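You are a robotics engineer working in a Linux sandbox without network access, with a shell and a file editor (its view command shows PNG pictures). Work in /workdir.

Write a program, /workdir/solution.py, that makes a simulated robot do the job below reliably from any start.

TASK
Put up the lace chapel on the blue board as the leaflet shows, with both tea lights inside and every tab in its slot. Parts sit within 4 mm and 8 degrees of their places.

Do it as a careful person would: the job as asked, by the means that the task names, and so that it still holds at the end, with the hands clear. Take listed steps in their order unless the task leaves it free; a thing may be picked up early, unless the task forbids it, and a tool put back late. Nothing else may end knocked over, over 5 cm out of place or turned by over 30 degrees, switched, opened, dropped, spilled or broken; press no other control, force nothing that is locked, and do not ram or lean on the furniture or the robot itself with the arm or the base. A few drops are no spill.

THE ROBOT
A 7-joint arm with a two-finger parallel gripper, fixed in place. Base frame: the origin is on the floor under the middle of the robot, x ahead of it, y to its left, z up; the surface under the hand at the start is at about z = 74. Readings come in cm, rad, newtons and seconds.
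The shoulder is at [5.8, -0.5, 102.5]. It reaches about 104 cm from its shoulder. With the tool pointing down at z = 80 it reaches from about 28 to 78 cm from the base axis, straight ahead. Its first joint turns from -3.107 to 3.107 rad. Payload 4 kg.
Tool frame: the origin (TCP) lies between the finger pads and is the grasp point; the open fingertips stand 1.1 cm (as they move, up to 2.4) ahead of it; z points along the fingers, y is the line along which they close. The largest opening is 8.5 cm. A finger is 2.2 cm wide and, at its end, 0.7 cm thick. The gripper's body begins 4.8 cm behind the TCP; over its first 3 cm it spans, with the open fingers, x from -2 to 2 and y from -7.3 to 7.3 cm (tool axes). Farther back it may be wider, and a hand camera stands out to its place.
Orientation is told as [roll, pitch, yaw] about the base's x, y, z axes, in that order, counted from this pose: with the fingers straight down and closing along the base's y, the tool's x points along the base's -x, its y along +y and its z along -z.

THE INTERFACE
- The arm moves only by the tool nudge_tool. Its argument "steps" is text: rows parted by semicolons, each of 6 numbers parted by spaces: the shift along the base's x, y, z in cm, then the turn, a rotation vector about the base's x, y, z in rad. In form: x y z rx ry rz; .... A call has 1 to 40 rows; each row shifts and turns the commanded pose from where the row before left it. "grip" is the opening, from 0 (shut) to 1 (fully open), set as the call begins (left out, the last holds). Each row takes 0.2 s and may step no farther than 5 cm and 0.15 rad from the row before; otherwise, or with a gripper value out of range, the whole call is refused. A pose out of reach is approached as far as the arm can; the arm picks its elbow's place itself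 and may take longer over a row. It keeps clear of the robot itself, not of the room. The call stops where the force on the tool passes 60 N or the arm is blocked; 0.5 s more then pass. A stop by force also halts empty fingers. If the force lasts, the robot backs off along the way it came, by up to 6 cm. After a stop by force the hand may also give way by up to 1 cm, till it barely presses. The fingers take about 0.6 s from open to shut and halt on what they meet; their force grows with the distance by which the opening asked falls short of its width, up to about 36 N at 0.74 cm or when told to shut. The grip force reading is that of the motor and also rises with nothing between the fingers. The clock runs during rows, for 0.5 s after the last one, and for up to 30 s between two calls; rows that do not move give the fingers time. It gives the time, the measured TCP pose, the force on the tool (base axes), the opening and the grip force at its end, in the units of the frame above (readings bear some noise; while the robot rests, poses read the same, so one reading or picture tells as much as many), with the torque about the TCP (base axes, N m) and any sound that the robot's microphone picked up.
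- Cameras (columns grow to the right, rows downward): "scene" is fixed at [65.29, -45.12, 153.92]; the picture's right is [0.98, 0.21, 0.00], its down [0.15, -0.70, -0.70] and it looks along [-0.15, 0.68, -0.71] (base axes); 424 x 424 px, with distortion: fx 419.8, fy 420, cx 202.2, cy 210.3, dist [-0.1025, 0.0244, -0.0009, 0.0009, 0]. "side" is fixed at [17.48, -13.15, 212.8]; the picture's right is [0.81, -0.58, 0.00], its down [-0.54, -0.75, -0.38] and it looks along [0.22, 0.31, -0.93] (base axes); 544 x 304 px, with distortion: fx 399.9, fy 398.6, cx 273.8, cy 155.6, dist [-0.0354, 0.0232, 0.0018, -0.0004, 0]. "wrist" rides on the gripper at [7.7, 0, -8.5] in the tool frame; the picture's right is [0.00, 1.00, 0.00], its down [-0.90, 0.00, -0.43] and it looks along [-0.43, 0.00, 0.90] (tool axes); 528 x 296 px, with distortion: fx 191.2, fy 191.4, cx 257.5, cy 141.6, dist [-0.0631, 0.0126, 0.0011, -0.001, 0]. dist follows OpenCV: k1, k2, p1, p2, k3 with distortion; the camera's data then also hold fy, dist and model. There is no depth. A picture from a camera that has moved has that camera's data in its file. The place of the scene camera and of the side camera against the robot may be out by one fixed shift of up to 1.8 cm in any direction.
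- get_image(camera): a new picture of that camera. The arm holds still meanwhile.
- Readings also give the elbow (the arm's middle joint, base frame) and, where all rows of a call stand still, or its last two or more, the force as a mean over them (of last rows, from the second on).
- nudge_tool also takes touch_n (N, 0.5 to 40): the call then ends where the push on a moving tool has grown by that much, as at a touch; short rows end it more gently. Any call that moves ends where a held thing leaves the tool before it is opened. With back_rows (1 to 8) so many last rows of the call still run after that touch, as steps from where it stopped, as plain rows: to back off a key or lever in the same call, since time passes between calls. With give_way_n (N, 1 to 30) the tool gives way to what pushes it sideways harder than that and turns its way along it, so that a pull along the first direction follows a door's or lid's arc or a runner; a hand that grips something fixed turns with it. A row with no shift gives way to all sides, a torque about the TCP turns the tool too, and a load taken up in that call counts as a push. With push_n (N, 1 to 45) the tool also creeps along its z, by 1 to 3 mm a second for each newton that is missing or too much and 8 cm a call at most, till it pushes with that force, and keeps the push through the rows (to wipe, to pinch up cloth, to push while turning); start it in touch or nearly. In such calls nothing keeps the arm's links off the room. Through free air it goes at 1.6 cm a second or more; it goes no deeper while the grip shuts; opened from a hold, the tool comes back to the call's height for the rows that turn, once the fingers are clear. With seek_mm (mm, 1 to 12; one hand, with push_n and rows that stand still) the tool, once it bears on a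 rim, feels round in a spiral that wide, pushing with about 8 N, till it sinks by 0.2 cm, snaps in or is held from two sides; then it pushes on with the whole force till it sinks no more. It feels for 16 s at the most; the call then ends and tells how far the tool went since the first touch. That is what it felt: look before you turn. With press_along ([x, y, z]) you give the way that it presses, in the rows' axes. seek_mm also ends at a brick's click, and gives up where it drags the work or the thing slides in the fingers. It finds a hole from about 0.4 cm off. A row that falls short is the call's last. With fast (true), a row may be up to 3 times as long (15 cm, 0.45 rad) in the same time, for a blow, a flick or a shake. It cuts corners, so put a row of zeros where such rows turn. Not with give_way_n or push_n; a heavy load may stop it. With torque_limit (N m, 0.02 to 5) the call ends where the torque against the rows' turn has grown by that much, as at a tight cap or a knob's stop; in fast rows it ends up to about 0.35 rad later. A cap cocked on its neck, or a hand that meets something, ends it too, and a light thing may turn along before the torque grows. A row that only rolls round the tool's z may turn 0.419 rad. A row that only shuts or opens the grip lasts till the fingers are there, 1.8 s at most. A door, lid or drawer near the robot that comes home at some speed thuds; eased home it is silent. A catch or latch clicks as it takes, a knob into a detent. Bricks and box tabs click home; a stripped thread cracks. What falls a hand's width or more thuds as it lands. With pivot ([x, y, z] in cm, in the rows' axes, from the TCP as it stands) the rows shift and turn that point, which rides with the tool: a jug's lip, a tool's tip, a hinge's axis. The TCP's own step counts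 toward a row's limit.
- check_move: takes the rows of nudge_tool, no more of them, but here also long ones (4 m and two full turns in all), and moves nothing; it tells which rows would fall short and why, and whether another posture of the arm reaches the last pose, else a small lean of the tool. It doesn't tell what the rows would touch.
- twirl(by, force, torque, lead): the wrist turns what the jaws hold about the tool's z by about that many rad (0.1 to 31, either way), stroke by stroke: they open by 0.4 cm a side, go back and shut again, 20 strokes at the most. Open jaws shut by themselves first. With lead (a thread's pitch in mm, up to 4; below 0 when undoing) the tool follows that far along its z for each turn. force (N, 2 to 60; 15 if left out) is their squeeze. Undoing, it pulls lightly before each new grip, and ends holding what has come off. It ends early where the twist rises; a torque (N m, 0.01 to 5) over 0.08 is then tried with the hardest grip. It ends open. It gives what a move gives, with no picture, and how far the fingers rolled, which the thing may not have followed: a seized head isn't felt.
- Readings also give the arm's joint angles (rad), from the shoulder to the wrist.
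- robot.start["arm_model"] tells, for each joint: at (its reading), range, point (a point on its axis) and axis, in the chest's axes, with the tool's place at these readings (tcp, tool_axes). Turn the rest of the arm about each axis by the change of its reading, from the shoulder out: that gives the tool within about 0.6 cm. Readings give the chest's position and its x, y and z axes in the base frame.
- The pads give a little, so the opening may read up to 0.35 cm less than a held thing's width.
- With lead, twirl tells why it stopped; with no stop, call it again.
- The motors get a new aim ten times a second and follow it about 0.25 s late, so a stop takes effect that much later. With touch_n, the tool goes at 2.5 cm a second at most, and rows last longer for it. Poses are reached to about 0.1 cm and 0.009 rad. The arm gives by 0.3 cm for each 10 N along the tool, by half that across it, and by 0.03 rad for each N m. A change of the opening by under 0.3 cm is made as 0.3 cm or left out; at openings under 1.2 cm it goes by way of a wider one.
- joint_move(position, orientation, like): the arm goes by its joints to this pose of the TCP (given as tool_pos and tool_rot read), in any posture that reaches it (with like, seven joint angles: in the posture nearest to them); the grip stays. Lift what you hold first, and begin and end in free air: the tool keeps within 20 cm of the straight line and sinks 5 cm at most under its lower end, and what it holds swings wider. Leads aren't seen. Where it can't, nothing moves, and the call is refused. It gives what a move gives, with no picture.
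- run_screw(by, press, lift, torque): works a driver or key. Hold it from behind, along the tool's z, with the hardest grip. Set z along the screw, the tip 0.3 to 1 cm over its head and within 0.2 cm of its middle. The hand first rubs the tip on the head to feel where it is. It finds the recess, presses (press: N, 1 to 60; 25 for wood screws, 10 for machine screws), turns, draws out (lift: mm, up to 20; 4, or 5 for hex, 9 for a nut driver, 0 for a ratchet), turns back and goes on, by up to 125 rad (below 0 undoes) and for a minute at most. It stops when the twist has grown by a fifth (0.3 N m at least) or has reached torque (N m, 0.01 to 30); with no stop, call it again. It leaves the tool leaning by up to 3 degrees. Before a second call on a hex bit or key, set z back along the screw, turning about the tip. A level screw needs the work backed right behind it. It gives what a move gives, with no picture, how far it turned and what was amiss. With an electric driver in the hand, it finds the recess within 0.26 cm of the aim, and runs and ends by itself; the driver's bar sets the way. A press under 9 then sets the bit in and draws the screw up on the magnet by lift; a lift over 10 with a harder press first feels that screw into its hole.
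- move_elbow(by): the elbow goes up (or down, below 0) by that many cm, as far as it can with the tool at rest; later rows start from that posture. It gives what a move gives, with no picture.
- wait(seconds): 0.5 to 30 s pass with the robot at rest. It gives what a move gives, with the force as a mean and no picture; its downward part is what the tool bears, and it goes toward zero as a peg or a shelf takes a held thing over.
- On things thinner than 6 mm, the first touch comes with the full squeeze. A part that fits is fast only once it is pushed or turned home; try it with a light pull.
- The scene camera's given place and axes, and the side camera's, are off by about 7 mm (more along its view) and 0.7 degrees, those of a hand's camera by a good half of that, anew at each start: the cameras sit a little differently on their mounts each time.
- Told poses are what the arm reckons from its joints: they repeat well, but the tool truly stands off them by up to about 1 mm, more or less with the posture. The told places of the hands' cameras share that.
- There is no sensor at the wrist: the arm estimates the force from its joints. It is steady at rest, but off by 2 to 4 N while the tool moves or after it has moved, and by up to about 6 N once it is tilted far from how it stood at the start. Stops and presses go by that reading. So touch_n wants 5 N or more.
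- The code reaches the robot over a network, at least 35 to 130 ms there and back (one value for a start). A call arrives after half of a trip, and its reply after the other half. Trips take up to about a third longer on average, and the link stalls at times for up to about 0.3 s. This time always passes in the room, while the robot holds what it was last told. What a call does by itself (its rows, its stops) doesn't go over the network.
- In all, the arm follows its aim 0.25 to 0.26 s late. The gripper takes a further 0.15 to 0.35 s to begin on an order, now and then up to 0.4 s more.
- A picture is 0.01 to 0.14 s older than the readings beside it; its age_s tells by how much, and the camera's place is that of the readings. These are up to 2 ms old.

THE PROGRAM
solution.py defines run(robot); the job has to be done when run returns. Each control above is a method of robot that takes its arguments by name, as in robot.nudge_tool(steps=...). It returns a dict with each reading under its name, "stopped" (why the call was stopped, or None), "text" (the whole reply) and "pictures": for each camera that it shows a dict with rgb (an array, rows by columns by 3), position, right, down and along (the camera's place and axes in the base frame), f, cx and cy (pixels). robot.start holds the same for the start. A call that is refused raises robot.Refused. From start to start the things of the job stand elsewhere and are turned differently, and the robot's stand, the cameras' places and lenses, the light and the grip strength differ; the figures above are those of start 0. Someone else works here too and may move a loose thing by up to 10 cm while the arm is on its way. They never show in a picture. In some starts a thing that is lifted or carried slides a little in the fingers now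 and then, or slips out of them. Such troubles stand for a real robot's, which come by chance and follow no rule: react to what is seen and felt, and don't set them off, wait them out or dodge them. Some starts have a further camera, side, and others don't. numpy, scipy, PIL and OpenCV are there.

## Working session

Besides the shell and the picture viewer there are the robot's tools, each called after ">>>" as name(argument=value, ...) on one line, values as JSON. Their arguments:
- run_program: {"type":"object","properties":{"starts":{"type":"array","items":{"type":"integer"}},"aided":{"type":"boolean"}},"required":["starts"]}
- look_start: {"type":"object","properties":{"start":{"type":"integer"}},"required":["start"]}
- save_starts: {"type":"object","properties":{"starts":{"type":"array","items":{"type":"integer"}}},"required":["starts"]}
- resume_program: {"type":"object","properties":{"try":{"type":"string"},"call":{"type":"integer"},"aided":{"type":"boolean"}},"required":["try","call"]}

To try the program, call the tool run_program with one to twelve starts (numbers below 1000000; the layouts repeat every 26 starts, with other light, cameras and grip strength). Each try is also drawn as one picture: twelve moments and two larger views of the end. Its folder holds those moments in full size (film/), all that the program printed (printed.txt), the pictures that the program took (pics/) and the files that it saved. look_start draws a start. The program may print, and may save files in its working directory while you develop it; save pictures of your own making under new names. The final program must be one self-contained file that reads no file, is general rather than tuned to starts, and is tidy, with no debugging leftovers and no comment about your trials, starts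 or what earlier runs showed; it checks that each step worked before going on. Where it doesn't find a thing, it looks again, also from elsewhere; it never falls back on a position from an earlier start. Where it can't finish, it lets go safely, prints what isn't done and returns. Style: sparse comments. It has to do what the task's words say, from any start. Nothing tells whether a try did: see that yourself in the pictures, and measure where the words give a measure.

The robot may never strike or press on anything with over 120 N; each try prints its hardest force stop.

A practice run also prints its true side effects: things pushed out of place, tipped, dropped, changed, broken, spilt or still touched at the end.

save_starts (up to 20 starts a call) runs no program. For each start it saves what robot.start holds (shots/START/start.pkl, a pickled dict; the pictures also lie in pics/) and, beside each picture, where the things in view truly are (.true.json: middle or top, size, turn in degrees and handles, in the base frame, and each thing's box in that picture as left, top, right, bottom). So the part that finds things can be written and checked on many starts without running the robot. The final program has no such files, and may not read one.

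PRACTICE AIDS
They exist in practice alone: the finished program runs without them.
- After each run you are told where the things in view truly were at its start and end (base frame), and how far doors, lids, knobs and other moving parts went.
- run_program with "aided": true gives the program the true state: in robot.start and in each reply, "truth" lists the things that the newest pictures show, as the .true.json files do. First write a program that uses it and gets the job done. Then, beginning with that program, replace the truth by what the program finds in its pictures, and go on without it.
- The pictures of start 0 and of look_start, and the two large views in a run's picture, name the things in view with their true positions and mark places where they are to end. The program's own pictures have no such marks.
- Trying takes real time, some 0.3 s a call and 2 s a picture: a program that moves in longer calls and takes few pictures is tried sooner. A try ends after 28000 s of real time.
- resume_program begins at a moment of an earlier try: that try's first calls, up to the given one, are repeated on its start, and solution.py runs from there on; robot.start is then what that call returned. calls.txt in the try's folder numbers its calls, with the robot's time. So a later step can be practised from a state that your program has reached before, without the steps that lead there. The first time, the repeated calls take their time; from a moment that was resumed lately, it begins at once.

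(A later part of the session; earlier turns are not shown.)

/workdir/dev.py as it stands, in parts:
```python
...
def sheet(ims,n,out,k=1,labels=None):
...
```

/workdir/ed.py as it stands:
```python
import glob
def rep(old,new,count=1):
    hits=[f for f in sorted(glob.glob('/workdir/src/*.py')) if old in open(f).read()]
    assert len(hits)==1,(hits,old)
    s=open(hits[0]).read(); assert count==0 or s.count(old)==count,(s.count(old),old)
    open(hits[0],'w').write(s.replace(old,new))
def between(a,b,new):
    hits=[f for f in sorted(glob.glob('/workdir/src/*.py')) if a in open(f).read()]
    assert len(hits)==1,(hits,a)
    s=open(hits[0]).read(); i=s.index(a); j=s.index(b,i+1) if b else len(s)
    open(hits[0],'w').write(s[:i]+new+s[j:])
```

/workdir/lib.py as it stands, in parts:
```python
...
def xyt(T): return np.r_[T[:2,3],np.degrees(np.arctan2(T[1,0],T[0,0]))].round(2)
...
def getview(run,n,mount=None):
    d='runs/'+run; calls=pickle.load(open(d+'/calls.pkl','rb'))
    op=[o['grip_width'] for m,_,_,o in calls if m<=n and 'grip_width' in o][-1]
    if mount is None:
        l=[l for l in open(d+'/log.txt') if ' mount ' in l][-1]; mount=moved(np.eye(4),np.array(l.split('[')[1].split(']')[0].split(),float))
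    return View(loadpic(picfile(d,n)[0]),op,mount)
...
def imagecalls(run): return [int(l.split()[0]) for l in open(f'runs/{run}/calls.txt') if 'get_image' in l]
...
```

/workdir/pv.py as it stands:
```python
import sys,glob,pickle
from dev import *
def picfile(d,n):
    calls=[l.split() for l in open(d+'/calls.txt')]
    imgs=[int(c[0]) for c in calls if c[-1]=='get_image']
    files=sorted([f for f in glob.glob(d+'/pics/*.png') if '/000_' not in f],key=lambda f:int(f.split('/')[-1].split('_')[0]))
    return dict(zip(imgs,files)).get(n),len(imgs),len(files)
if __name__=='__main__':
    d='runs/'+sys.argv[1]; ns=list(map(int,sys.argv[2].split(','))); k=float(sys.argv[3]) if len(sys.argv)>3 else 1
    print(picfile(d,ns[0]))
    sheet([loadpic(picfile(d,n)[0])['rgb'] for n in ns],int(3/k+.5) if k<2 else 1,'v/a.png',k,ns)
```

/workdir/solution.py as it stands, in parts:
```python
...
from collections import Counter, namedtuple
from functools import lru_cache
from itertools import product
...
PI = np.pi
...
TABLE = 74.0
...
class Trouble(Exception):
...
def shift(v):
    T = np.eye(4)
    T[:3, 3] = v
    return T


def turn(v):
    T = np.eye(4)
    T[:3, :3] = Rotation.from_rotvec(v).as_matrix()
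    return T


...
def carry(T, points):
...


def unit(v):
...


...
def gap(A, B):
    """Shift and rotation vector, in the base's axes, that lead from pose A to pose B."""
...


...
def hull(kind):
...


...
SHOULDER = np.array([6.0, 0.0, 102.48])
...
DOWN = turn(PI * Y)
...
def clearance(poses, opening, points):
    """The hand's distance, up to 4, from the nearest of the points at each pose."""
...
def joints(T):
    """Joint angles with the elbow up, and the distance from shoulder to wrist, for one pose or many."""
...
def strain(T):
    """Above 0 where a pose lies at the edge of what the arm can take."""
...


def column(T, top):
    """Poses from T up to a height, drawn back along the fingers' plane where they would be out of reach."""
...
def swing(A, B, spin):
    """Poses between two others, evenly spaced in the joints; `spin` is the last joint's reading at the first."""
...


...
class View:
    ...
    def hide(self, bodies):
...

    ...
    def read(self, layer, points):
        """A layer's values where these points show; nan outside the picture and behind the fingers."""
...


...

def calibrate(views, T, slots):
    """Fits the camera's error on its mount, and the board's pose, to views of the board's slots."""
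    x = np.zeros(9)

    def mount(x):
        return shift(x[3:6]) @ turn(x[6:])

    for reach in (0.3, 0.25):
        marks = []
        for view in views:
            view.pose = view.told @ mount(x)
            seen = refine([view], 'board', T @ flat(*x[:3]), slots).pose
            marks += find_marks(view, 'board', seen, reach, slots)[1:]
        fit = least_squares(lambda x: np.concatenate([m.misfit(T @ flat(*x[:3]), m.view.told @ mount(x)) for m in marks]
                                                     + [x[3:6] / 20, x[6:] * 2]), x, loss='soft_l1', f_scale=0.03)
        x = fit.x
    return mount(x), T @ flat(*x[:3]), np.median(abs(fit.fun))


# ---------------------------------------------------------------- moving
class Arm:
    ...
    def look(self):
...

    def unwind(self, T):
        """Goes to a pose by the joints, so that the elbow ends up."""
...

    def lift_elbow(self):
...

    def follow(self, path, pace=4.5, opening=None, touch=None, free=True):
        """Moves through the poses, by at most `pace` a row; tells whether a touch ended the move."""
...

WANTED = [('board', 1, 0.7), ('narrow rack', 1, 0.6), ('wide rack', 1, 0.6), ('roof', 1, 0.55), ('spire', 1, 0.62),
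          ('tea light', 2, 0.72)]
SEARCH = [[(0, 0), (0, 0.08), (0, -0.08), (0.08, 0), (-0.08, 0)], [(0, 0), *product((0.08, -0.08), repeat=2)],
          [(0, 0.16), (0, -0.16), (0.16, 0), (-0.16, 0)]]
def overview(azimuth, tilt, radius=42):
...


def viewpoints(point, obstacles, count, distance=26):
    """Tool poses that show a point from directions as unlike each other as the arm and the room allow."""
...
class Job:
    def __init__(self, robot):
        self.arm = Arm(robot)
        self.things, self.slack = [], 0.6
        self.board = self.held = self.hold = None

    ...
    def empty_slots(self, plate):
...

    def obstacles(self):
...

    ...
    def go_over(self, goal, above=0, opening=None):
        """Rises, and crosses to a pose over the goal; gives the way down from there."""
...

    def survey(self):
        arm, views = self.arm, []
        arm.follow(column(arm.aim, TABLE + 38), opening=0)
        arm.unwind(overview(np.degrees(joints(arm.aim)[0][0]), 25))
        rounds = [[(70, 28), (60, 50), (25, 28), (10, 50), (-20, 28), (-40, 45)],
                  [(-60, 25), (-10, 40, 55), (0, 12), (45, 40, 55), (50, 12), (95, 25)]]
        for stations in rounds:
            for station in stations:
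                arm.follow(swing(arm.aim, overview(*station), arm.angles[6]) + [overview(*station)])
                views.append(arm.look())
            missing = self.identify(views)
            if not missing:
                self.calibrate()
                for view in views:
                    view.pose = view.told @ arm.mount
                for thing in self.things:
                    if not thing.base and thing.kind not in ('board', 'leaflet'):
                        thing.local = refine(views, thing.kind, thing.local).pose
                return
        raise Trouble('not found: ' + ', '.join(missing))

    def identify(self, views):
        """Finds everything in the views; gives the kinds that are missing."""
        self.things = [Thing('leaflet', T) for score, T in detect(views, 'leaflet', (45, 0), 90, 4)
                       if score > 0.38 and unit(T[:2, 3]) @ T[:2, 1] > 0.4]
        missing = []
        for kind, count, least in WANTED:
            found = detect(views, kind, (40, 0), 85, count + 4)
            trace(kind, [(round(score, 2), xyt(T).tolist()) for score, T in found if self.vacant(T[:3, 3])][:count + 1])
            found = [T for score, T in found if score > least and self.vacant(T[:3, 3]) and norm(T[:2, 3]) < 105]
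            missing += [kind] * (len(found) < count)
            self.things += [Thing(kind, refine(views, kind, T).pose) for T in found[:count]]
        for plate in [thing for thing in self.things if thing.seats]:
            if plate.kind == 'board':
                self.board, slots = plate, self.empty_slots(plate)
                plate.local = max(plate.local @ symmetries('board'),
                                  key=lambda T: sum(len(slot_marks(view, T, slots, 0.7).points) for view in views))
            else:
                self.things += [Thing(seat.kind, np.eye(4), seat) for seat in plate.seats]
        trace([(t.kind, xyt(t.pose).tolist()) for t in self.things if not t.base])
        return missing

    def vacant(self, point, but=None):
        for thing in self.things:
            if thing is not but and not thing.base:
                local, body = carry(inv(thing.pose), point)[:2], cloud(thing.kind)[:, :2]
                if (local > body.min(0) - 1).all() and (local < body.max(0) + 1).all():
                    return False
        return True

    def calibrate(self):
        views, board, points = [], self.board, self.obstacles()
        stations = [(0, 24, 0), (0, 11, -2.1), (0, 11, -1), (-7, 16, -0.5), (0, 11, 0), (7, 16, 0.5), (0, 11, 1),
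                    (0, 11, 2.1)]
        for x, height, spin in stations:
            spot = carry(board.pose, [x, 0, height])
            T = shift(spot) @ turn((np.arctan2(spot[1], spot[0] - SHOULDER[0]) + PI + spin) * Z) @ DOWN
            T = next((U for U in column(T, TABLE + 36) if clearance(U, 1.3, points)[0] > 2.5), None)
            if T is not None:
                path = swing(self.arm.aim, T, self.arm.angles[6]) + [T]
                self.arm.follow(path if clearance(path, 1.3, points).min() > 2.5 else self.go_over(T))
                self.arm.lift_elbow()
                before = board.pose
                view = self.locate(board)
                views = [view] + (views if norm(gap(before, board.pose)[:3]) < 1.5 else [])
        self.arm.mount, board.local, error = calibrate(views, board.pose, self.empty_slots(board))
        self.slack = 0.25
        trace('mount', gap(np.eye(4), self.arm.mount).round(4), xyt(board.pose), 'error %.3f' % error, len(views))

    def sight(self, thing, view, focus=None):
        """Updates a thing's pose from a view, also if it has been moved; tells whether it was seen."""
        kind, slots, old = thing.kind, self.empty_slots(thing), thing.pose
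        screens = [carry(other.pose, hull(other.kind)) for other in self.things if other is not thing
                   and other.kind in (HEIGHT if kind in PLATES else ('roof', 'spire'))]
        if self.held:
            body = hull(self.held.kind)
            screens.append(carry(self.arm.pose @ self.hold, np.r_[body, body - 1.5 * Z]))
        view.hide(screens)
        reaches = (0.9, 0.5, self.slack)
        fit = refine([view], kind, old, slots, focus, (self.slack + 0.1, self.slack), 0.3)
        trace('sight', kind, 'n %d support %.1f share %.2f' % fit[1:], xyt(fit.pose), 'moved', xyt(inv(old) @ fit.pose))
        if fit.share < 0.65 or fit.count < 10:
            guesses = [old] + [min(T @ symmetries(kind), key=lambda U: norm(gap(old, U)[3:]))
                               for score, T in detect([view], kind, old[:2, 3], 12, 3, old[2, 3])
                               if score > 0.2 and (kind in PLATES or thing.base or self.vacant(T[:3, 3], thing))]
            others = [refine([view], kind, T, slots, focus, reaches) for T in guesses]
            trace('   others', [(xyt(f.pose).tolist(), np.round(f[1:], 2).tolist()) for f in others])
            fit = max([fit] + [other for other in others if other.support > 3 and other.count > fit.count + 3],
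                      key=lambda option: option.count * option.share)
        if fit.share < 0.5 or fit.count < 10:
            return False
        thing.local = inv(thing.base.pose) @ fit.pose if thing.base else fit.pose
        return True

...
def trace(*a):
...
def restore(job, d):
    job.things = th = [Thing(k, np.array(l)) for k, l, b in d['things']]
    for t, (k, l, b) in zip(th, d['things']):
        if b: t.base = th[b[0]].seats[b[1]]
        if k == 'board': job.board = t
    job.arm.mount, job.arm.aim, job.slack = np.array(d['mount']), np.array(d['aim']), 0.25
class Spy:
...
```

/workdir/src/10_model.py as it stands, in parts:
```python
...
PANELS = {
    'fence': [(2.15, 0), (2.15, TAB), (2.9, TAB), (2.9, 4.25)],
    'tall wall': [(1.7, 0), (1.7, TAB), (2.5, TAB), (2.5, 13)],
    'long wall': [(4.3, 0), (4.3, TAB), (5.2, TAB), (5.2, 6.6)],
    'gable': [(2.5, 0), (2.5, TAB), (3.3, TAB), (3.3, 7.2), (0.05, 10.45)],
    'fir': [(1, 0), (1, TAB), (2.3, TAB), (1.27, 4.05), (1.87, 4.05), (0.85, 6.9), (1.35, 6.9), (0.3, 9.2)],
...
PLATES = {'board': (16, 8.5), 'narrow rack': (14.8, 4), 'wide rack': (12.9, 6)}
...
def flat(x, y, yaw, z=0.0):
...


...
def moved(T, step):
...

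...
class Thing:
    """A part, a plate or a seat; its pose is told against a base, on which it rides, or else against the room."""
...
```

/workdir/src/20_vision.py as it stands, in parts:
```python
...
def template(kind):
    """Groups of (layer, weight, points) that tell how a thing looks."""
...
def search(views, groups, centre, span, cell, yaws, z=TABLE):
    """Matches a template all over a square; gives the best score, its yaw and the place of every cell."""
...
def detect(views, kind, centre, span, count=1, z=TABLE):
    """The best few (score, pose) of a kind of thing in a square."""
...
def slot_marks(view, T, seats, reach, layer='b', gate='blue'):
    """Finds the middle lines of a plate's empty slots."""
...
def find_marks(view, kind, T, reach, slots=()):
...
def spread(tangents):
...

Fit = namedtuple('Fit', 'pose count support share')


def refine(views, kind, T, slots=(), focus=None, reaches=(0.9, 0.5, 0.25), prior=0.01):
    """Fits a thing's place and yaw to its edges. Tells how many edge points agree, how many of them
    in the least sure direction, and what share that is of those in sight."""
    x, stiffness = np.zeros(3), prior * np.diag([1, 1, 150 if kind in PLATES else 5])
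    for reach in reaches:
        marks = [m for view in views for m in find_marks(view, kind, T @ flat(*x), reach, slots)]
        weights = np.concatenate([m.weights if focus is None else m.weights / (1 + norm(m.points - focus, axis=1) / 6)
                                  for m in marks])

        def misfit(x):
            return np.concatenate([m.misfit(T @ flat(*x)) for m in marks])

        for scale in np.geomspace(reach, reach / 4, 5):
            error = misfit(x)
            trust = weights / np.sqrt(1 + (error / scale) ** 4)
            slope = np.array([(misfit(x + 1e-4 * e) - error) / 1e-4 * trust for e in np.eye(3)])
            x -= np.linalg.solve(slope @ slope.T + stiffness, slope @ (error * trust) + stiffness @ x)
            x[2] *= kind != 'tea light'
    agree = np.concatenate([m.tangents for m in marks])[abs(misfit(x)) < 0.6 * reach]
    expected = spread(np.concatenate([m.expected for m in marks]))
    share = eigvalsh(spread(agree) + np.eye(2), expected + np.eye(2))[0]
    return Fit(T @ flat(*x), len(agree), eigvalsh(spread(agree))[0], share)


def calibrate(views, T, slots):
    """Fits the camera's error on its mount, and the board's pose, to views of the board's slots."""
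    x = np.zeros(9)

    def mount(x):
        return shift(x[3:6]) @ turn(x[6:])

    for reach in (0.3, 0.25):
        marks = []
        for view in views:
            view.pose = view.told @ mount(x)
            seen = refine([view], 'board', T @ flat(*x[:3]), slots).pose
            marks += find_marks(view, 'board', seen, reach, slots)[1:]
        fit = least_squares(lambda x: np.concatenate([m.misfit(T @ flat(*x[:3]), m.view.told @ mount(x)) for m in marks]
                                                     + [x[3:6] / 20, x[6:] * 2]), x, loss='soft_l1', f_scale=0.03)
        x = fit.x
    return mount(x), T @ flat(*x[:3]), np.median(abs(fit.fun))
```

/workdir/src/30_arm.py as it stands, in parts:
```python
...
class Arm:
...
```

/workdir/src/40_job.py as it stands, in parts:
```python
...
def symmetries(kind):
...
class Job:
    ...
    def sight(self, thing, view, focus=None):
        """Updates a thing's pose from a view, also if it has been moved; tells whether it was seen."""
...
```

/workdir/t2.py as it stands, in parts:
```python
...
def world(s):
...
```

View /workdir/v/a.png

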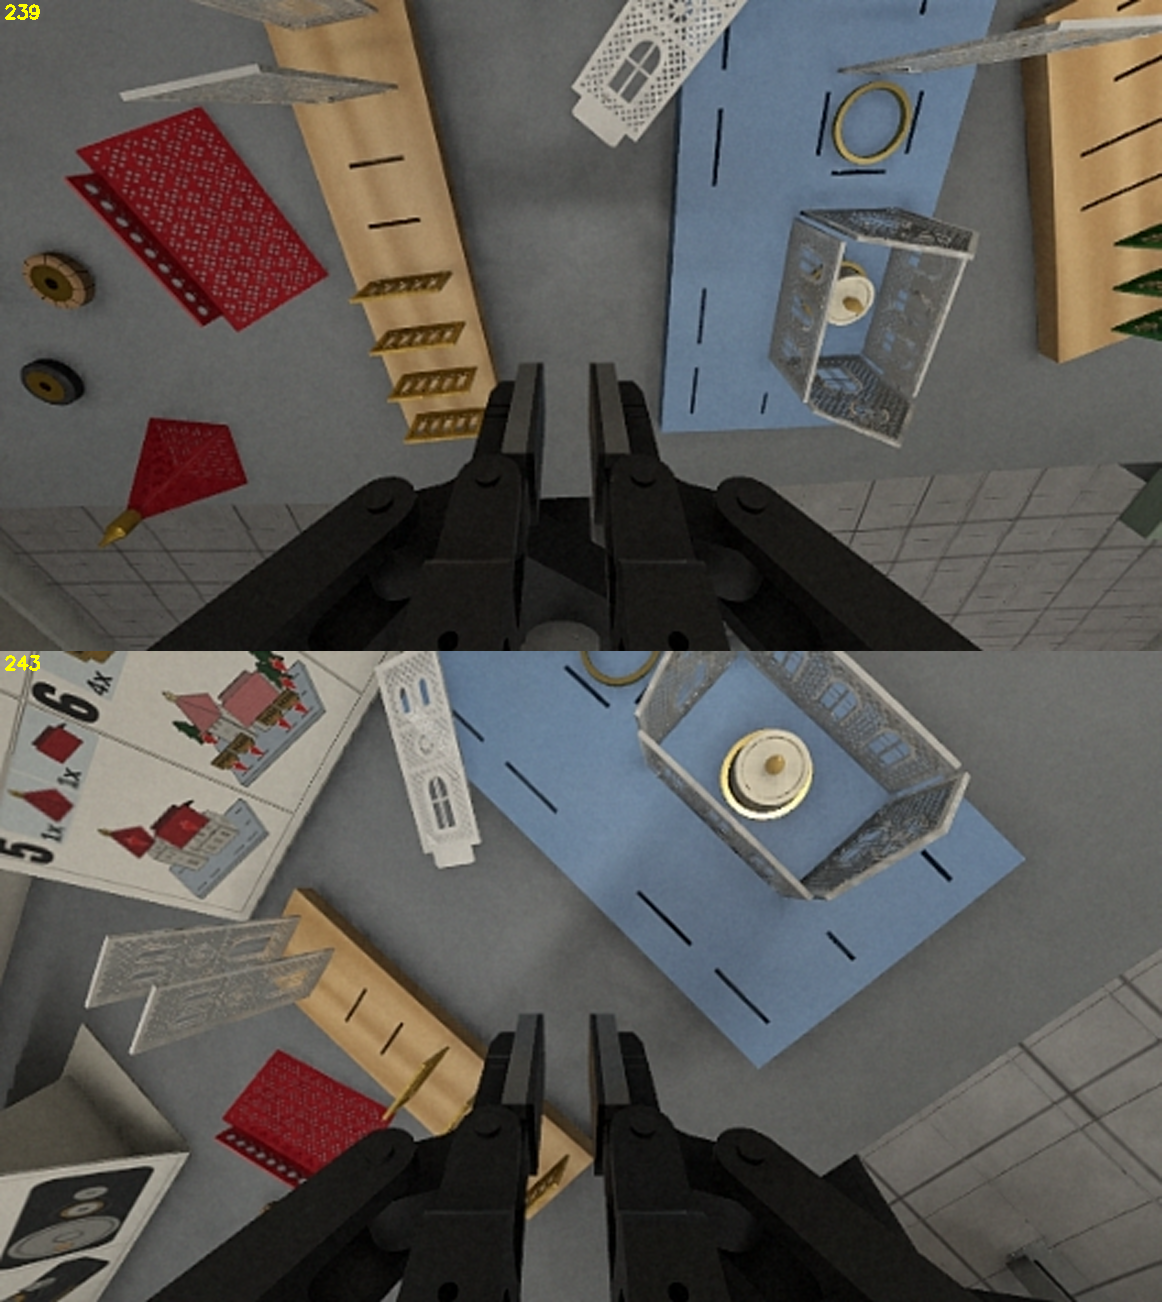

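```bash
cd /workdir && cp -r src src_bak1 && python3 - <<'E'
from ed import *
between("def refine(views","\n\n\ndef calibrate(views",'''def refine(views, kind, T, slots=(), focus=None, reaches=(0.9, 0.5, 0.25), prior=0.01, free=LEVEL):
    """Fits a thing's pose to its edges. Tells how many edge points agree, how many of them
    in the least sure direction, and what share that is of those in sight."""
    free = np.eye(6)[[i for i in free if (kind, i) != ('tea light', 5)]]
    x, stiffness = np.zeros(len(free)), prior * np.diag(free @ np.repeat([1, 150 if kind in PLATES else 5], 3))

    def pose(x):
        return T @ moved(np.eye(4), x @ free)

    def misfit(x):
        U = pose(x)
        return np.concatenate([m.misfit(U) for m in marks])

    for reach in reaches:
        marks = [m for view in views for m in find_marks(view, kind, pose(x), reach, slots)]
        weights = np.concatenate([m.weights if focus is None else m.weights / (1 + norm(m.points - focus, axis=1) / 6)
                                  for m in marks])
        for scale in np.geomspace(reach, reach / 4, 5):
            error = misfit(x)
            trust = weights / np.sqrt(1 + (error / scale) ** 4)
            slope = np.array([(misfit(x + 1e-4 * e) - error) / 1e-4 * trust for e in np.eye(len(x))])
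            x -= np.linalg.solve(slope @ slope.T + stiffness, slope @ (error * trust) + stiffness @ x)
    agree = np.concatenate([m.tangents for m in marks])[abs(misfit(x)) < 0.6 * reach]
    expected = spread(np.concatenate([m.expected for m in marks]))
    share = eigvalsh(spread(agree) + np.eye(2), expected + np.eye(2))[0]
    return Fit(pose(x), len(agree), eigvalsh(spread(agree))[0], share)''')
rep("Fit = namedtuple('Fit', 'pose count support share')","Fit = namedtuple('Fit', 'pose count support share')\nLEVEL, ANY = (0, 1, 5), range(6)  # the ways in which a pose may change")
rep("seen = refine([view], 'board', T @ flat(*x[:3]), slots).pose","seen = refine([view], 'board', T @ flat(*x[:3]), slots, free=ANY).pose")
E
cat > t4.py <<'E'
from lib import *
from t2 import world
for run in '013_start2 014_start3 014_start4 014_start7 015_start0 015_start1 015_start13 015_start16 015_start5 015_start6 015_start8 015_start9'.split():
    ns=imagecalls(run)[:6]; vs=[getview(run,n,np.eye(4)) for n in ns]
    f=detect(vs,'board',(40,0),85,1); b=Thing('board',f[0][1])
    T=refine(vs,'board',b.pose,reaches=(1.5,0.9,0.5),free=ANY).pose
    c=[sum(len(slot_marks(v,U,[s for s in b.seats if s.kind in PANELS],0.7).points) for v in vs) for U in T@symmetries('board')]
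    l=[l for l in open(f'runs/{run}/log.txt') if ' mount ' in l]
    print(run,round(f[0][0],2),xyt(T),round(T[2,3],2),c,xyt(world(int(run.split('start')[1])).board.pose),l[0][17:75] if l else '')
E
python3 t4.py
```

```text
013_start2 0.97 [61.66 10.89 57.38] 73.85 [22, 51] [  61.3   10.5 -123. ]  [ 0.306   0.0556  0.316  -0.004   0.0004 -0.0007] [  61.2
014_start3 1.0 [ 48.81  28.79 114.67] 74.34 [22, 164] [ 49.2  28.7 -65. ]  [-0.206  -0.245   0.1432  0.0014  0.007  -0.0027] [ 49.2 
014_start4 0.94 [ 50.1  -22.78 176.85] 74.61 [81, 23] [ 49.7 -22.7 177. ]  [ 0.1647  0.3826  0.7817  0.0004 -0.0015 -0.0014] [ 49.75
014_start7 0.97 [ 45.94  26.31 140.32] 73.95 [43, 204] [ 45.7  26.4 -40. ]  [-0.0209  0.2094 -0.1151  0.0013  0.0012 -0.0047] [ 45.74
015_start0 1.0 [55.5  22.07 44.06] 74.54 [133, 346] [  55.3   22.1 -136. ]  [ 0.1851  0.0131  0.7498 -0.0033 -0.0039  0.0021] [  55.3
015_start1 0.94 [ 47.46 -19.77  75.53] 73.55 [0, 17] [  48.   -20.2 -105. ]  [ 0.0662 -0.2942 -0.7025  0.0024  0.0016 -0.0067] [  48.0
015_start13 0.68 [46.57 -9.92  8.33] 73.15 [18, 50] [  46.3  -10.4 -172. ] 
015_start16 0.72 [ 46.45 -13.75 161.57] 73.98 [0, 2] [ 46.3 -14.9 161. ] 
015_start5 0.99 [ 46.63  28.07 139.85] 74.51 [4, 15] [ 47.4  28.  -40. ]  [ 0.3081 -0.112   0.0612  0.0055  0.0034  0.0025] [ 47.31
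015_start6 0.91 [ 45.21  25.66 134.02] 75.68 [99, 34] [ 45.5  25.8 134. ] 
015_start8 0.81 [ 40.07 -23.8   74.87] 73.31 [0, 17] [  39.2  -24.  -105. ] 
015_start9 0.86 [ 42.9  -23.25 175.9 ] 74.13 [77, 31] [ 43.3 -23.8 176. ]  [-0.0007 -0.4154 -0.0111  0.0036  0.0122 -0.0063] [ 43.39
```

```bash
cd /workdir && python3 - <<'E'
from ed import *
between("def calibrate(views, T, slots):",None,'''def calibrate(views, T, slots):
    """Fits the camera's error on its mount, and the board's pose, to views of the board's slots.
    Also tells what share of the slots' points agree with the result."""
    x = np.zeros(9)

    def mount(x):
        return shift(x[3:6]) @ turn(x[6:])

    for reaches in ((1.5, 0.9, 0.5, 0.25), (0.5, 0.25), (0.25,)):
        marks = []
        for view in views:
            view.pose = view.told @ mount(x)
            seen = refine([view], 'board', T @ flat(*x[:3]), slots, reaches=reaches, free=(0, 1, 2, 5)).pose
            marks += find_marks(view, 'board', seen, 0.25, slots)[1:]
        fit = least_squares(lambda x: np.concatenate([m.misfit(T @ flat(*x[:3]), m.view.told @ mount(x)) for m in marks]
                                                     + [x[3:6] / 20, x[6:] * 2]), x, loss='soft_l1', f_scale=0.03)
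        x = fit.x
    return (abs(fit.fun) < 0.05).sum() / (50 + sum(len(m.expected) for m in marks)), mount(x), T @ flat(*x[:3])
''')
between("    def survey(self):","    def vacant(",'''    def survey(self):
        arm, views, calibrated = self.arm, [], False
        for stations in OVERVIEWS:
            views += self.look_round(stations)
            missing = self.identify(views)
            if self.board and not calibrated:
                calibrated = any(self.calibrate() for _ in range(3))
                for view in views:
                    view.pose = view.told @ arm.mount
                missing = self.identify(views, [self.board] * calibrated)
            if calibrated and not missing:
                break
        else:
            raise Trouble('not found: ' + ', '.join(missing or ["the board's slots"]))
        for rack in [thing for thing in self.things if thing.seats and thing is not self.board]:
            self.inspect(rack, views)

    def look_round(self, stations):
        views = []
        self.arm.follow(column(self.arm.aim, TABLE + 38), opening=0)
        for station in stations:
            with suppress(self.arm.robot.Refused):
                self.arm.unwind(overview(*station))
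                views.append(self.arm.look())
        return views

    def look_at(self, point, count, distance=26):
        views = []
        for station in viewpoints(point, self.obstacles(), count, distance):
            with suppress(Trouble):
                self.go_over(station)
                views.append(self.arm.look())
        return views

    def identify(self, views, known=()):
        """Finds everything in the views; gives the kinds that are missing."""
        self.things = [*known] + [Thing('leaflet', T) for score, T in detect(views, 'leaflet', (45, 0), 90, 4)
                                  if score > 0.38 and unit(T[:2, 3]) @ T[:2, 1] > 0.4]
        missing = []
        for kind, count, least in WANTED[len(known):]:
            found = detect(views, kind, (40, 0), 85, count + 4)
            trace(kind, [(round(score, 2), xyt(T).tolist()) for score, T in found if self.vacant(T[:3, 3])][:count + 1])
            found = [T for score, T in found if score > least and self.vacant(T[:3, 3]) and norm(T[:2, 3]) < 105]
            missing += [kind] * (len(found) < count)
            self.things += [Thing(kind, refine(views, kind, T).pose) for T in found[:count]]
        self.board = next((thing for thing in self.things if thing.kind == 'board'), None)
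        self.things += [Thing(seat.kind, np.eye(4), seat) for rack in self.things if rack is not self.board
                        for seat in rack.seats]
        trace([(t.kind, xyt(t.pose).tolist()) for t in self.things if not t.base])
        return missing

    def inspect(self, rack, views):
        """Settles a rack's place, and which end is which, from close by."""
        near = self.look_at(rack.pose[:3, 3] + 4 * Z, 4, 32)
        for view in near:
            view.hide([carry(thing.pose, hull(thing.kind)) for thing in self.things if thing.kind in ('roof', 'spire')])
        score, T = detect(near or views, rack.kind, rack.pose[:2, 3], 12)[0]
        fit = refine(near or views, rack.kind, T)
        trace('inspect', rack.kind, round(score, 2), xyt(inv(rack.pose) @ T), xyt(fit.pose), np.round(fit[1:], 2))
        rack.local = fit.pose

''')
between("    def calibrate(self):","    def sight(",'''    def calibrate(self):
        """Measures the camera's mount against the board; tells whether that worked."""
        views, board, points = [], self.board, self.obstacles()
        stations = [(0, 24, 0), (0, 11, -2.1), (0, 11, -1), (-7, 16, -0.5), (0, 11, 0), (7, 16, 0.5), (0, 11, 1),
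                    (0, 11, 2.1)]
        for x, height, spin in stations:
            spot = carry(board.pose, [x, 0, height])
            T = shift(spot) @ turn((np.arctan2(spot[1], spot[0] - SHOULDER[0]) + PI + spin) * Z) @ DOWN
            T = next((U for U in column(T, TABLE + 36) if clearance(U, 1.3, points)[0] > 2.5), None)
            if T is not None:
                path = swing(self.arm.aim, T, self.arm.angles[6]) + [T]
                self.arm.follow(path if clearance(path, 1.3, points).min() > 2.5 else self.go_over(T))
                self.arm.lift_elbow()
                views.append(self.arm.look())
        T = detect(views, 'board', board.pose[:2, 3], 12)[0][1]
        fits = [calibrate(views, U, self.empty_slots(board)) for U in T @ symmetries('board')]
        share, mount, board.local = max(fits, key=lambda fit: fit[0])
        trace('mount', gap(np.eye(4), mount).round(4), xyt(board.pose), 'shares', [round(float(f[0]), 2) for f in fits], len(views))
        if share > 0.55:
            self.arm.mount = mount
        return share > 0.55

''')
rep("self.things, self.slack = [], 0.6","self.things = []")
rep("        reaches = (0.9, 0.5, self.slack)\n","")
rep("(self.slack + 0.1, self.slack), 0.3)","(0.35, 0.25), 0.3)")
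rep("refine([view], kind, T, slots, focus, reaches)","refine([view], kind, T, slots, focus)")
rep("from functools","from contextlib import suppress\nfrom functools")
rep("SEARCH = [","OVERVIEWS = [[(70, 30, 30), (20, 30, 30), (-30, 30, 30), (-45, 38, 50), (-10, 38, 50), (25, 38, 50), (60, 38, 50)],\n             [(85, 30, 40), (45, 50, 55), (45, 25, 26), (5, 50, 55), (-5, 25, 26), (-30, 50, 55), (-65, 30, 40)]]\nSEARCH = [")
rep("('board', 1, 0.7)","('board', 1, 0.55)")
rep("job.arm.mount, job.arm.aim, job.slack = np.array(d['mount']), np.array(d['aim']), 0.25","job.arm.mount, job.arm.aim = np.array(d['mount']), np.array(d['aim'])")
E
cat > mk.py <<'E'
import sys,glob,pickle
s=''.join(open(f).read() for f in sorted(glob.glob('src/*.py')))
a=[x for x in sys.argv[1:] if not x.endswith('.py')]
if a:
    st=pickle.load(open(f'runs/{a[0]}/states.pkl','rb')); n=int(a[1])
    s+=f"\nSTATE['n']={n}\nJob.survey=lambda job: restore(job,{st[n]!r})\n"
for x in sys.argv[1:]:
    if x.endswith('.py'): s+=open(x).read()
compile(s,'s','exec'); open('solution.py','w').write(s)
E
mkdir -p x; echo "Job.build = save" > x/survey.py; python3 mk.py x/survey.py
python3 - <<'E'
from lib import *
for st in sum(OVERVIEWS,[]): T=overview(*st); print(st,T[:3,3].round(1),strain(T).round(1),joints(T)[0].round(2))
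E
```

```text
(70, 30, 30) [ 15.5  25.9 117.4] -15.4 [ 1.21 -0.47  1.91 -0.    1.18  0.01]
(20, 30, 30) [ 32.    9.3 117.4] -15.4 [ 0.34 -0.47  1.91 -0.    1.18  0.01]
(-30, 30, 30) [ 29.9 -13.9 117.4] -15.4 [-0.53 -0.47  1.91 -0.    1.18  0.01]
(-45, 38, 50) [ 40.7 -34.8 117.1] -11.2 [-0.79 -0.03  1.69 -0.    0.81  0.  ]
(-10, 38, 50) [ 54.4  -8.6 117.1] -11.2 [-0.18 -0.03  1.69 -0.    0.81  0.  ]
(25, 38, 50) [ 50.6  20.7 117.1] -11.2 [ 0.43 -0.03  1.69 -0.    0.81  0.  ]
(60, 38, 50) [ 30.7  42.5 117.1] -11.2 [ 1.04 -0.03  1.69 -0.    0.81  0.  ]
(85, 30, 40) [  9.4  37.5 117.4] -16.4 [ 1.48 -0.22  1.77 -0.    1.07  0.01]
(45, 50, 55) [ 46.1  39.9 117.2] -4.2 [ 0.78  0.05  1.75 -0.01  0.46  0.01]
(45, 25, 26) [ 22.1  15.9 117.6] -11.9 [ 0.77 -0.53  1.88 -0.    1.35  0.01]
(5, 50, 55) [ 62.3   4.8 117.2] -4.2 [ 0.08  0.05  1.75 -0.01  0.46  0.01]
(-5, 25, 26) [ 28.5  -2.1 117.6] -11.9 [-0.1  -0.53  1.88 -0.    1.35  0.01]
(-30, 50, 55) [ 54.9 -28.4 117.2] -4.2 [-0.53  0.05  1.75 -0.01  0.46  0.01]
(-65, 30, 40) [ 21.8 -34.1 117.4] -16.4 [-1.14 -0.22  1.77 -0.    1.07  0.01]
```

>>> run_program(starts=[6,8,9,13,16,1], aided=true)

```text
start 6: the program ran to its end; ended at 109 s after 51 calls; force stops 0; side effects: none; picture: runs/016_start6/film.png
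truly, at the start (base frame, cm): blue slotted board middle [45.5, 25.8, 75.1], turned 134.0 degrees; lace fence middle [22.3, 36.8, 76.8], turned -45.0 degrees; lace fence middle [25.0, 39.5, 76.8], turned -45.0 degrees; lace fence middle [27.7, 42.2, 76.8], turned -45.0 degrees; lace fence middle [30.4, 44.9, 76.8], turned -45.0 degrees; tall lace wall middle [33.1, 47.7, 81.1], turned -45.0 degrees; tall lace wall middle [35.8, 50.3, 81.1], turned -45.0 degrees; tall lace wall middle [38.5, 53.0, 81.1], turned -45.0 degrees; tall lace wall middle [41.2, 55.7, 81.1], turned -45.0 degrees; lace fir middle [61.7, 4.4, 79.2], turned -38.0 degrees; lace fir middle [64.0, 7.4, 79.2], turned -38.0 degrees; lace fir middle [66.4, 10.4, 79.2], turned -38.0 degrees; long lace wall middle [68.7, 13.4, 77.9], turned -38.0 degrees; long lace wall middle [71.0, 16.4, 77.9], turned -38.0 degrees; lace gable middle [73.4, 19.4, 79.9], turned -38.0 degrees; lace gable middle [75.7, 22.4, 79.9], turned -38.0 degrees
truly, at the end (base frame, cm): blue slotted board middle [45.5, 25.8, 75.1], turned 134.0 degrees; lace fence middle [22.3, 36.8, 76.8], turned -45.0 degrees; lace fence middle [25.0, 39.5, 76.8], turned -45.0 degrees; lace fence middle [27.7, 42.2, 76.8], turned -45.0 degrees; lace fence middle [30.4, 44.9, 76.8], turned -45.0 degrees; tall lace wall middle [33.1, 47.7, 81.1], turned -45.0 degrees; tall lace wall middle [35.8, 50.3, 81.1], turned -45.0 degrees; tall lace wall middle [38.5, 53.0, 81.1], turned -45.0 degrees; tall lace wall middle [41.2, 55.7, 81.1], turned -45.0 degrees; lace fir middle [61.7, 4.4, 79.2], turned -38.0 degrees; lace fir middle [64.0, 7.4, 79.2], turned -38.0 degrees; lace fir middle [66.4, 10.4, 79.2], turned -38.0 degrees; long lace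 wall middle [68.7, 13.4, 77.9], turned -38.0 degrees; long lace wall middle [71.0, 16.4, 77.9], turned -38.0 degrees; lace gable middle [73.4, 19.4, 79.9], turned -38.0 degrees; lace gable middle [75.7, 22.4, 79.9], turned -38.0 degrees

start 8: the program ran to its end; ended at 112 s after 53 calls; force stops 0; side effects: none; picture: runs/016_start8/film.png
truly, at the start (base frame, cm): blue slotted board middle [39.2, -24.0, 75.1], turned -105.0 degrees; lace fence middle [31.0, 0.3, 76.8], turned -87.0 degrees; lace fence middle [34.8, 0.5, 76.8], turned -87.0 degrees; lace fence middle [38.6, 0.7, 76.8], turned -87.0 degrees; lace fence middle [42.4, 0.9, 76.8], turned -87.0 degrees; tall lace wall middle [46.3, 1.1, 81.1], turned -87.0 degrees; tall lace wall middle [50.1, 1.3, 81.1], turned -87.0 degrees; tall lace wall middle [53.9, 1.5, 81.1], turned -87.0 degrees; tall lace wall middle [57.7, 1.7, 81.1], turned -87.0 degrees; lace fir middle [34.4, -50.4, 79.2], turned -87.0 degrees; lace fir middle [38.2, -50.2, 79.2], turned -87.0 degrees; lace fir middle [42.0, -50.0, 79.2], turned -87.0 degrees; long lace wall middle [45.8, -49.9, 77.9], turned -87.0 degrees; long lace wall middle [49.6, -49.7, 77.9], turned -87.0 degrees; lace gable middle [53.4, -49.5, 79.9], turned -87.0 degrees; lace gable middle [57.2, -49.3, 79.9], turned -87.0 degrees
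truly, at the end (base frame, cm): blue slotted board middle [39.2, -24.0, 75.1], turned -105.0 degrees; lace fence middle [31.0, 0.3, 76.8], turned -87.0 degrees; lace fence middle [34.8, 0.5, 76.8], turned -87.0 degrees; lace fence middle [38.6, 0.7, 76.8], turned -87.0 degrees; lace fence middle [42.4, 0.9, 76.8], turned -87.0 degrees; tall lace wall middle [46.3, 1.1, 81.1], turned -87.0 degrees; tall lace wall middle [50.1, 1.3, 81.1], turned -87.0 degrees; tall lace wall middle [53.9, 1.5, 81.1], turned -87.0 degrees; tall lace wall middle [57.7, 1.7, 81.1], turned -87.0 degrees; lace fir middle [34.4, -50.4, 79.2], turned -87.0 degrees; lace fir middle [38.2, -50.2, 79.2], turned -87.0 degrees; lace fir middle [42.0, -50.0, 79.2], turned -87.0 degrees; long lace wall middle [45.8, -49.9, 77.9], turned -87.0 degrees; long lace wall middle [49.6, -49.7, 77.9], turned -87.0 degrees; lace gable middle [53.4, -49.5, 79.9], turned -87.0 degrees; lace gable middle [57.2, -49.3, 79.9], turned -87.0 degrees

start 9: the program ran to its end; ended at 108 s after 51 calls; force stops 0; side effects: none; picture: runs/016_start9/film.png
truly, at the start (base frame, cm): blue slotted board middle [43.3, -23.8, 75.1], turned 176.0 degrees; lace fence middle [38.0, -6.7, 76.8], turned -83.0 degrees; lace fence middle [41.8, -6.2, 76.8], turned -83.0 degrees; lace fence middle [45.6, -5.8, 76.8], turned -83.0 degrees; lace fence middle [49.3, -5.3, 76.8], turned -83.0 degrees; tall lace wall middle [53.2, -4.9, 81.1], turned -83.0 degrees; tall lace wall middle [57.0, -4.4, 81.1], turned -83.0 degrees; tall lace wall middle [60.8, -4.0, 81.1], turned -83.0 degrees; tall lace wall middle [64.6, -3.5, 81.1], turned -83.0 degrees; lace fir middle [33.8, -51.5, 79.2], turned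 -102.0 degrees; lace fir middle [37.5, -52.3, 79.2], turned -102.0 degrees; lace fir middle [41.2, -53.0, 79.2], turned -102.0 degrees; long lace wall middle [44.9, -53.8, 77.9], turned -102.0 degrees; long lace wall middle [48.7, -54.6, 77.9], turned -102.0 degrees; lace gable middle [52.4, -55.4, 79.9], turned -102.0 degrees; lace gable middle [56.1, -56.1, 79.9], turned -102.0 degrees
truly, at the end (base frame, cm): blue slotted board middle [43.3, -23.8, 75.1], turned 176.0 degrees; lace fence middle [38.0, -6.7, 76.8], turned -83.0 degrees; lace fence middle [41.8, -6.2, 76.8], turned -83.0 degrees; lace fence middle [45.6, -5.8, 76.8], turned -83.0 degrees; lace fence middle [49.3, -5.3, 76.8], turned -83.0 degrees; tall lace wall middle [53.2, -4.9, 81.1], turned -83.0 degrees; tall lace wall middle [57.0, -4.4, 81.1], turned -83.0 degrees; tall lace wall middle [60.8, -4.0, 81.1], turned -83.0 degrees; tall lace wall middle [64.6, -3.5, 81.1], turned -83.0 degrees; lace fir middle [33.8, -51.5, 79.2], turned -102.0 degrees; lace fir middle [37.5, -52.3, 79.2], turned -102.0 degrees; lace fir middle [41.2, -53.0, 79.2], turned -102.0 degrees; long lace wall middle [44.9, -53.8, 77.9], turned -102.0 degrees; long lace wall middle [48.7, -54.6, 77.9], turned -102.0 degrees; lace gable middle [52.4, -55.4, 79.9], turned -102.0 degrees; lace gable middle [56.1, -56.1, 79.9], turned -102.0 degrees

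start 13: the program ran to its end; ended at 112 s after 50 calls; force stops 0; side effects: none; picture: runs/016_start13/film.png
truly, at the start (base frame, cm): blue slotted board middle [46.3, -10.4, 75.1], turned -172.0 degrees; lace fence middle [35.5, 9.2, 76.8], turned -91.0 degrees; lace fence middle [39.3, 9.1, 76.8], turned -91.0 degrees; lace fence middle [43.1, 9.0, 76.8], turned -91.0 degrees; lace fence middle [46.9, 9.0, 76.8], turned -91.0 degrees; tall lace wall middle [50.8, 8.9, 81.1], turned -91.0 degrees; tall lace wall middle [54.6, 8.8, 81.1], turned -91.0 degrees; tall lace wall middle [58.4, 8.7, 81.1], turned -91.0 degrees; tall lace wall middle [62.2, 8.6, 81.1], turned -91.0 degrees; lace fir middle [35.2, -29.8, 79.2], turned -92.0 degrees; lace fir middle [39.0, -30.0, 79.2], turned -92.0 degrees; lace fir middle [42.8, -30.1, 79.2], turned -92.0 degrees; long lace wall middle [46.6, -30.2, 77.9], turned -92.0 degrees; long lace wall middle [50.4, -30.4, 77.9], turned -92.0 degrees; lace gable middle [54.1, -30.5, 79.9], turned -92.0 degrees; lace gable middle [57.9, -30.6, 79.9], turned -92.0 degrees
truly, at the end (base frame, cm): blue slotted board middle [46.3, -10.4, 75.1], turned -172.0 degrees; lace fence middle [35.5, 9.2, 76.8], turned -91.0 degrees; lace fence middle [39.3, 9.1, 76.8], turned -91.0 degrees; lace fence middle [43.1, 9.0, 76.8], turned -91.0 degrees; lace fence middle [46.9, 9.0, 76.8], turned -91.0 degrees; tall lace wall middle [50.8, 8.9, 81.1], turned -91.0 degrees; tall lace wall middle [54.6, 8.8, 81.1], turned -91.0 degrees; tall lace wall middle [58.4, 8.7, 81.1], turned -91.0 degrees; tall lace wall middle [62.2, 8.6, 81.1], turned -91.0 degrees; lace fir middle [35.2, -29.8, 79.2], turned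 -92.0 degrees; lace fir middle [39.0, -30.0, 79.2], turned -92.0 degrees; lace fir middle [42.8, -30.1, 79.2], turned -92.0 degrees; long lace wall middle [46.6, -30.2, 77.9], turned -92.0 degrees; long lace wall middle [50.4, -30.4, 77.9], turned -92.0 degrees; lace gable middle [54.1, -30.5, 79.9], turned -92.0 degrees; lace gable middle [57.9, -30.6, 79.9], turned -92.0 degrees

start 16: the program ran to its end; ended at 112 s after 51 calls; force stops 0; side effects: none; picture: runs/016_start16/film.png
truly, at the start (base frame, cm): blue slotted board middle [46.3, -14.9, 75.1], turned 161.0 degrees; lace fence middle [31.9, 4.0, 76.8], turned -90.0 degrees; lace fence middle [35.7, 4.0, 76.8], turned -90.0 degrees; lace fence middle [39.5, 4.0, 76.8], turned -90.0 degrees; lace fence middle [43.3, 4.0, 76.8], turned -90.0 degrees; tall lace wall middle [47.2, 4.0, 81.1], turned -90.0 degrees; tall lace wall middle [51.0, 4.0, 81.1], turned -90.0 degrees; tall lace wall middle [54.8, 4.0, 81.1], turned -90.0 degrees; tall lace wall middle [58.6, 4.0, 81.1], turned -90.0 degrees; lace fir middle [40.4, -45.1, 79.2], turned -110.0 degrees; lace fir middle [43.9, -46.4, 79.2], turned -110.0 degrees; lace fir middle [47.5, -47.7, 79.2], turned -110.0 degrees; long lace wall middle [51.0, -49.0, 77.9], turned -110.0 degrees; long lace wall middle [54.6, -50.3, 77.9], turned -110.0 degrees; lace gable middle [58.2, -51.7, 79.9], turned -110.0 degrees; lace gable middle [61.7, -53.0, 79.9], turned -110.0 degrees
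truly, at the end (base frame, cm): blue slotted board middle [46.3, -14.9, 75.1], turned 161.0 degrees; lace fence middle [31.9, 4.0, 76.8], turned -90.0 degrees; lace fence middle [35.7, 4.0, 76.8], turned -90.0 degrees; lace fence middle [39.5, 4.0, 76.8], turned -90.0 degrees; lace fence middle [43.3, 4.0, 76.8], turned -90.0 degrees; tall lace wall middle [47.2, 4.0, 81.1], turned -90.0 degrees; tall lace wall middle [51.0, 4.0, 81.1], turned -90.0 degrees; tall lace wall middle [54.8, 4.0, 81.1], turned -90.0 degrees; tall lace wall middle [58.6, 4.0, 81.1], turned -90.0 degrees; lace fir middle [40.4, -45.1, 79.2], turned -110.0 degrees; lace fir middle [43.9, -46.4, 79.2], turned -110.0 degrees; lace fir middle [47.5, -47.7, 79.2], turned -110.0 degrees; long lace wall middle [51.0, -49.0, 77.9], turned -110.0 degrees; long lace wall middle [54.6, -50.3, 77.9], turned -110.0 degrees; lace gable middle [58.2, -51.7, 79.9], turned -110.0 degrees; lace gable middle [61.7, -53.0, 79.9], turned -110.0 degrees

start 1: the program ran to its end; ended at 119 s after 53 calls; force stops 0; side effects: none; picture: runs/016_start1/film.png
truly, at the start (base frame, cm): blue slotted board middle [48.0, -20.2, 75.1], turned -105.0 degrees; lace fence middle [35.5, 3.4, 76.8], turned -90.0 degrees; lace fence middle [39.3, 3.4, 76.8], turned -90.0 degrees; lace fence middle [43.1, 3.4, 76.8], turned -90.0 degrees; lace fence middle [46.9, 3.4, 76.8], turned -90.0 degrees; tall lace wall middle [50.8, 3.4, 81.1], turned -90.0 degrees; tall lace wall middle [54.6, 3.5, 81.1], turned -90.0 degrees; tall lace wall middle [58.4, 3.5, 81.1], turned -90.0 degrees; tall lace wall middle [62.2, 3.5, 81.1], turned -90.0 degrees; lace fir middle [28.3, -48.5, 79.2], turned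 -87.0 degrees; lace fir middle [32.1, -48.2, 79.2], turned -87.0 degrees; lace fir middle [35.8, -48.0, 79.2], turned -87.0 degrees; long lace wall middle [39.6, -47.8, 77.9], turned -87.0 degrees; long lace wall middle [43.4, -47.6, 77.9], turned -87.0 degrees; lace gable middle [47.2, -47.4, 79.9], turned -87.0 degrees; lace gable middle [51.0, -47.2, 79.9], turned -87.0 degrees
truly, at the end (base frame, cm): blue slotted board middle [48.0, -20.2, 75.1], turned -105.0 degrees; lace fence middle [35.5, 3.4, 76.8], turned -90.0 degrees; lace fence middle [39.3, 3.4, 76.8], turned -90.0 degrees; lace fence middle [43.1, 3.4, 76.8], turned -90.0 degrees; lace fence middle [46.9, 3.4, 76.8], turned -90.0 degrees; tall lace wall middle [50.8, 3.4, 81.1], turned -90.0 degrees; tall lace wall middle [54.6, 3.5, 81.1], turned -90.0 degrees; tall lace wall middle [58.4, 3.5, 81.1], turned -90.0 degrees; tall lace wall middle [62.2, 3.5, 81.1], turned -90.0 degrees; lace fir middle [28.3, -48.5, 79.2], turned -87.0 degrees; lace fir middle [32.1, -48.2, 79.2], turned -87.0 degrees; lace fir middle [35.8, -48.0, 79.2], turned -87.0 degrees; long lace wall middle [39.6, -47.8, 77.9], turned -87.0 degrees; long lace wall middle [43.4, -47.6, 77.9], turned -87.0 degrees; lace gable middle [47.2, -47.4, 79.9], turned -87.0 degrees; lace gable middle [51.0, -47.2, 79.9], turned -87.0 degrees
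```

```bash
cd /workdir; cat > ss.py <<'E'
import sys,glob,re
for d in sorted(glob.glob('runs/'+sys.argv[1])):
    L=open(d+'/log.txt').read().split('\n'); o={}
    for l in L:
        t=l[12:]
        m=re.match(r'(board|narrow rack|wide rack|roof|spire|tea light) \[\(',t)
        if m: o[m[1]]=[x[0] for x in eval(t[len(m[1]):])]
        if t.startswith('mount'): o['cal']=t[t.index('shares')+7:]
        if t.startswith('inspect'): o[t[8:12]]=' '.join(t.split()[3:])
    print(d[5:],open(d+'/printed.txt').read()[-100:],*[f'{k}:{v}' for k,v in o.items()])
E
python3 ss.py '016*'; python3 - <<'E'
import pickle
c=pickle.load(open('/workdir/runs/016_start6/calls.pkl','rb'))
o=[o for n,a,k,o in c if a=='get_image'][1]; print(o.keys()); print(o['truth'][:2]); print(set(t['name'] for t in o['truth']))
E
```

```text
016_start1  board:[0.98, 0.78] narrow rack:[0.93, 0.7] wide rack:[0.96, 0.74] roof:[0.77, 0.51] spire:[0.89, 0.53] tea light:[0.82, 0.81, 0.63] cal:[0.06, 0.82] 8 narr:0.89 [ 0.33 -0. 0.96] [48.82 3.45 0.07] [272. 19. 0.36] wide:0.97 [ 0.02 0.33 -0.17] [ 39.68 -47.81 3.1 ] [296. 74. 0.63]
016_start13  board:[0.92, 0.71] narrow rack:[0.98, 0.73] wide rack:[0.89, 0.75] roof:[0.84, 0.55] spire:[0.89] tea light:[0.92, 0.87] cal:[0.07, 0.8] 8 narr:0.97 [-0.33 -0.01 0.67] [48.75 8.9 -1.36] [302. 21. 0.39] wide:0.94 [-0.32 -0.34 1.94] [ 46.56 -30.23 -1.93] [321. 74. 0.65]
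016_start16  board:[0.95, 0.69] narrow rack:[0.83, 0.69] wide rack:[0.83, 0.55] roof:[0.81, 0.55] spire:[0.86] tea light:[0.98, 0.89, 0.62] cal:[0.79, 0.07] 8 narr:0.94 [-0. 0. 0.23] [45.27 3.96 -0.04] [293. 24. 0.37] wide:0.87 [ 0. -0. -1.17] [ 51.05 -49.09 -20.37] [305. 67. 0.6]
016_start6  board:[0.96, 0.75] narrow rack:[1.02, 0.75] wide rack:[0.88, 0.67] roof:[0.77, 0.55] spire:[0.84, 0.5] tea light:[0.96, 0.95, 0.75] cal:[0.82, 0.06] 8 narr:0.96 [-0.23 -0.24 0.5 ] [31.71 46.2 44.85] [275. 34. 0.56] wide:0.96 [ 0.06 0.47 -0.06] [68.66 13.43 52.15] [299. 76. 0.67]
016_start8  board:[0.95, 0.72] narrow rack:[0.85, 0.72] wide rack:[0.91, 0.67] roof:[0.91, 0.57] spire:[0.85] tea light:[0.94, 0.93] cal:[0.05, 0.82] 8 narr:0.83 [-0.33 0.02 1.2 ] [44.3 1.08 2.98] [214. 30. 0.69] wide:0.93 [ 0.02 0.33 -0.19] [ 45.89 -49.86 3.04] [296. 69. 0.63]
016_start9  board:[0.99, 0.73] narrow rack:[0.98, 0.75] wide rack:[0.81, 0.63] roof:[0.8, 0.52] spire:[0.86, 0.51] tea light:[1.0, 0.99, 0.61] cal:[0.8, 0.06] 8 narr:0.95 [0. 0. 0.47] [51.27 -5.07 6.8 ] [304. 35. 0.55] wide:0.97 [ 0.33 0.07 178.72] [ 44.92 -53.89 -11.49] [290. 72. 0.65]
dict_keys(['stopped', 'text', 'taken', 'truth'])
[{'name': 'blue slotted board', 'centre': [45.5, 25.8, 75.1], 'size': [32.0, 17.0, 2.2], 'yaw': 134.0, 'tilt': 0, 'foot_top_z': [74.0, 76.2]}, {'name': 'lace fence', 'centre': [22.3, 36.8, 76.8], 'size': [5.8, 0.2, 4.2], 'yaw': -45.0, 'tilt': 0, 'foot_top_z': [74.6, 78.9]}]
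{'long lace wall', 'lace gable', 'tall lace wall', 'lace fir', 'lace fence', 'blue slotted board'}
```

```bash
cd /workdir && rm -f v/a.png; cat > t4.py <<'E'
from lib import *
ims=[]
for d in sorted(glob.glob('runs/016*')):
    run=d[5:]; ns=imagecalls(run); vs=[getview(run,n) for n in ns]
    st=list(pickle.load(open(d+'/states.pkl','rb')).values())[0]; j=Job.__new__(Job); j.arm=Arm.__new__(Arm); restore(j,st)
    o=[]
    for kind,sl in (('narrow rack',slice(15,19)),('wide rack',slice(19,23))):
        T=[t for t in j.things if t.kind==kind][0].pose; y=np.radians(xyt(T)[2])
        for v in (vs[:7],vs[sl]): o.append([round(float(search(v,template(kind),T[:2,3],.7,.33,[a])[0].max()),2) for a in (y,y+PI)])
    print(run,o)
    if run[-2:] in('t9','t1'):
        for v in vs[20:22]: ims+=[v.lens['rgb'],v.layers['green']*255]
sheet(ims,2,'v/a.png')
E
python3 t4.py
```

```text
016_start1 [[0.96, 0.73], [0.83, 0.63], [0.98, 0.79], [0.95, 0.64]]
016_start13 [[0.98, 0.71], [0.95, 0.68], [0.97, 0.77], [0.89, 0.7]]
016_start16 [[0.96, 0.73], [0.95, 0.66], [0.81, 0.74], [0.85, 0.63]]
016_start6 [[1.0, 0.77], [0.94, 0.63], [0.89, 0.7], [0.94, 0.54]]
016_start8 [[0.97, 0.72], [0.88, 0.66], [0.92, 0.86], [0.92, 0.63]]
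016_start9 [[1.01, 0.73], [0.89, 0.62], [0.84, 0.78], [0.95, 0.6]]
```

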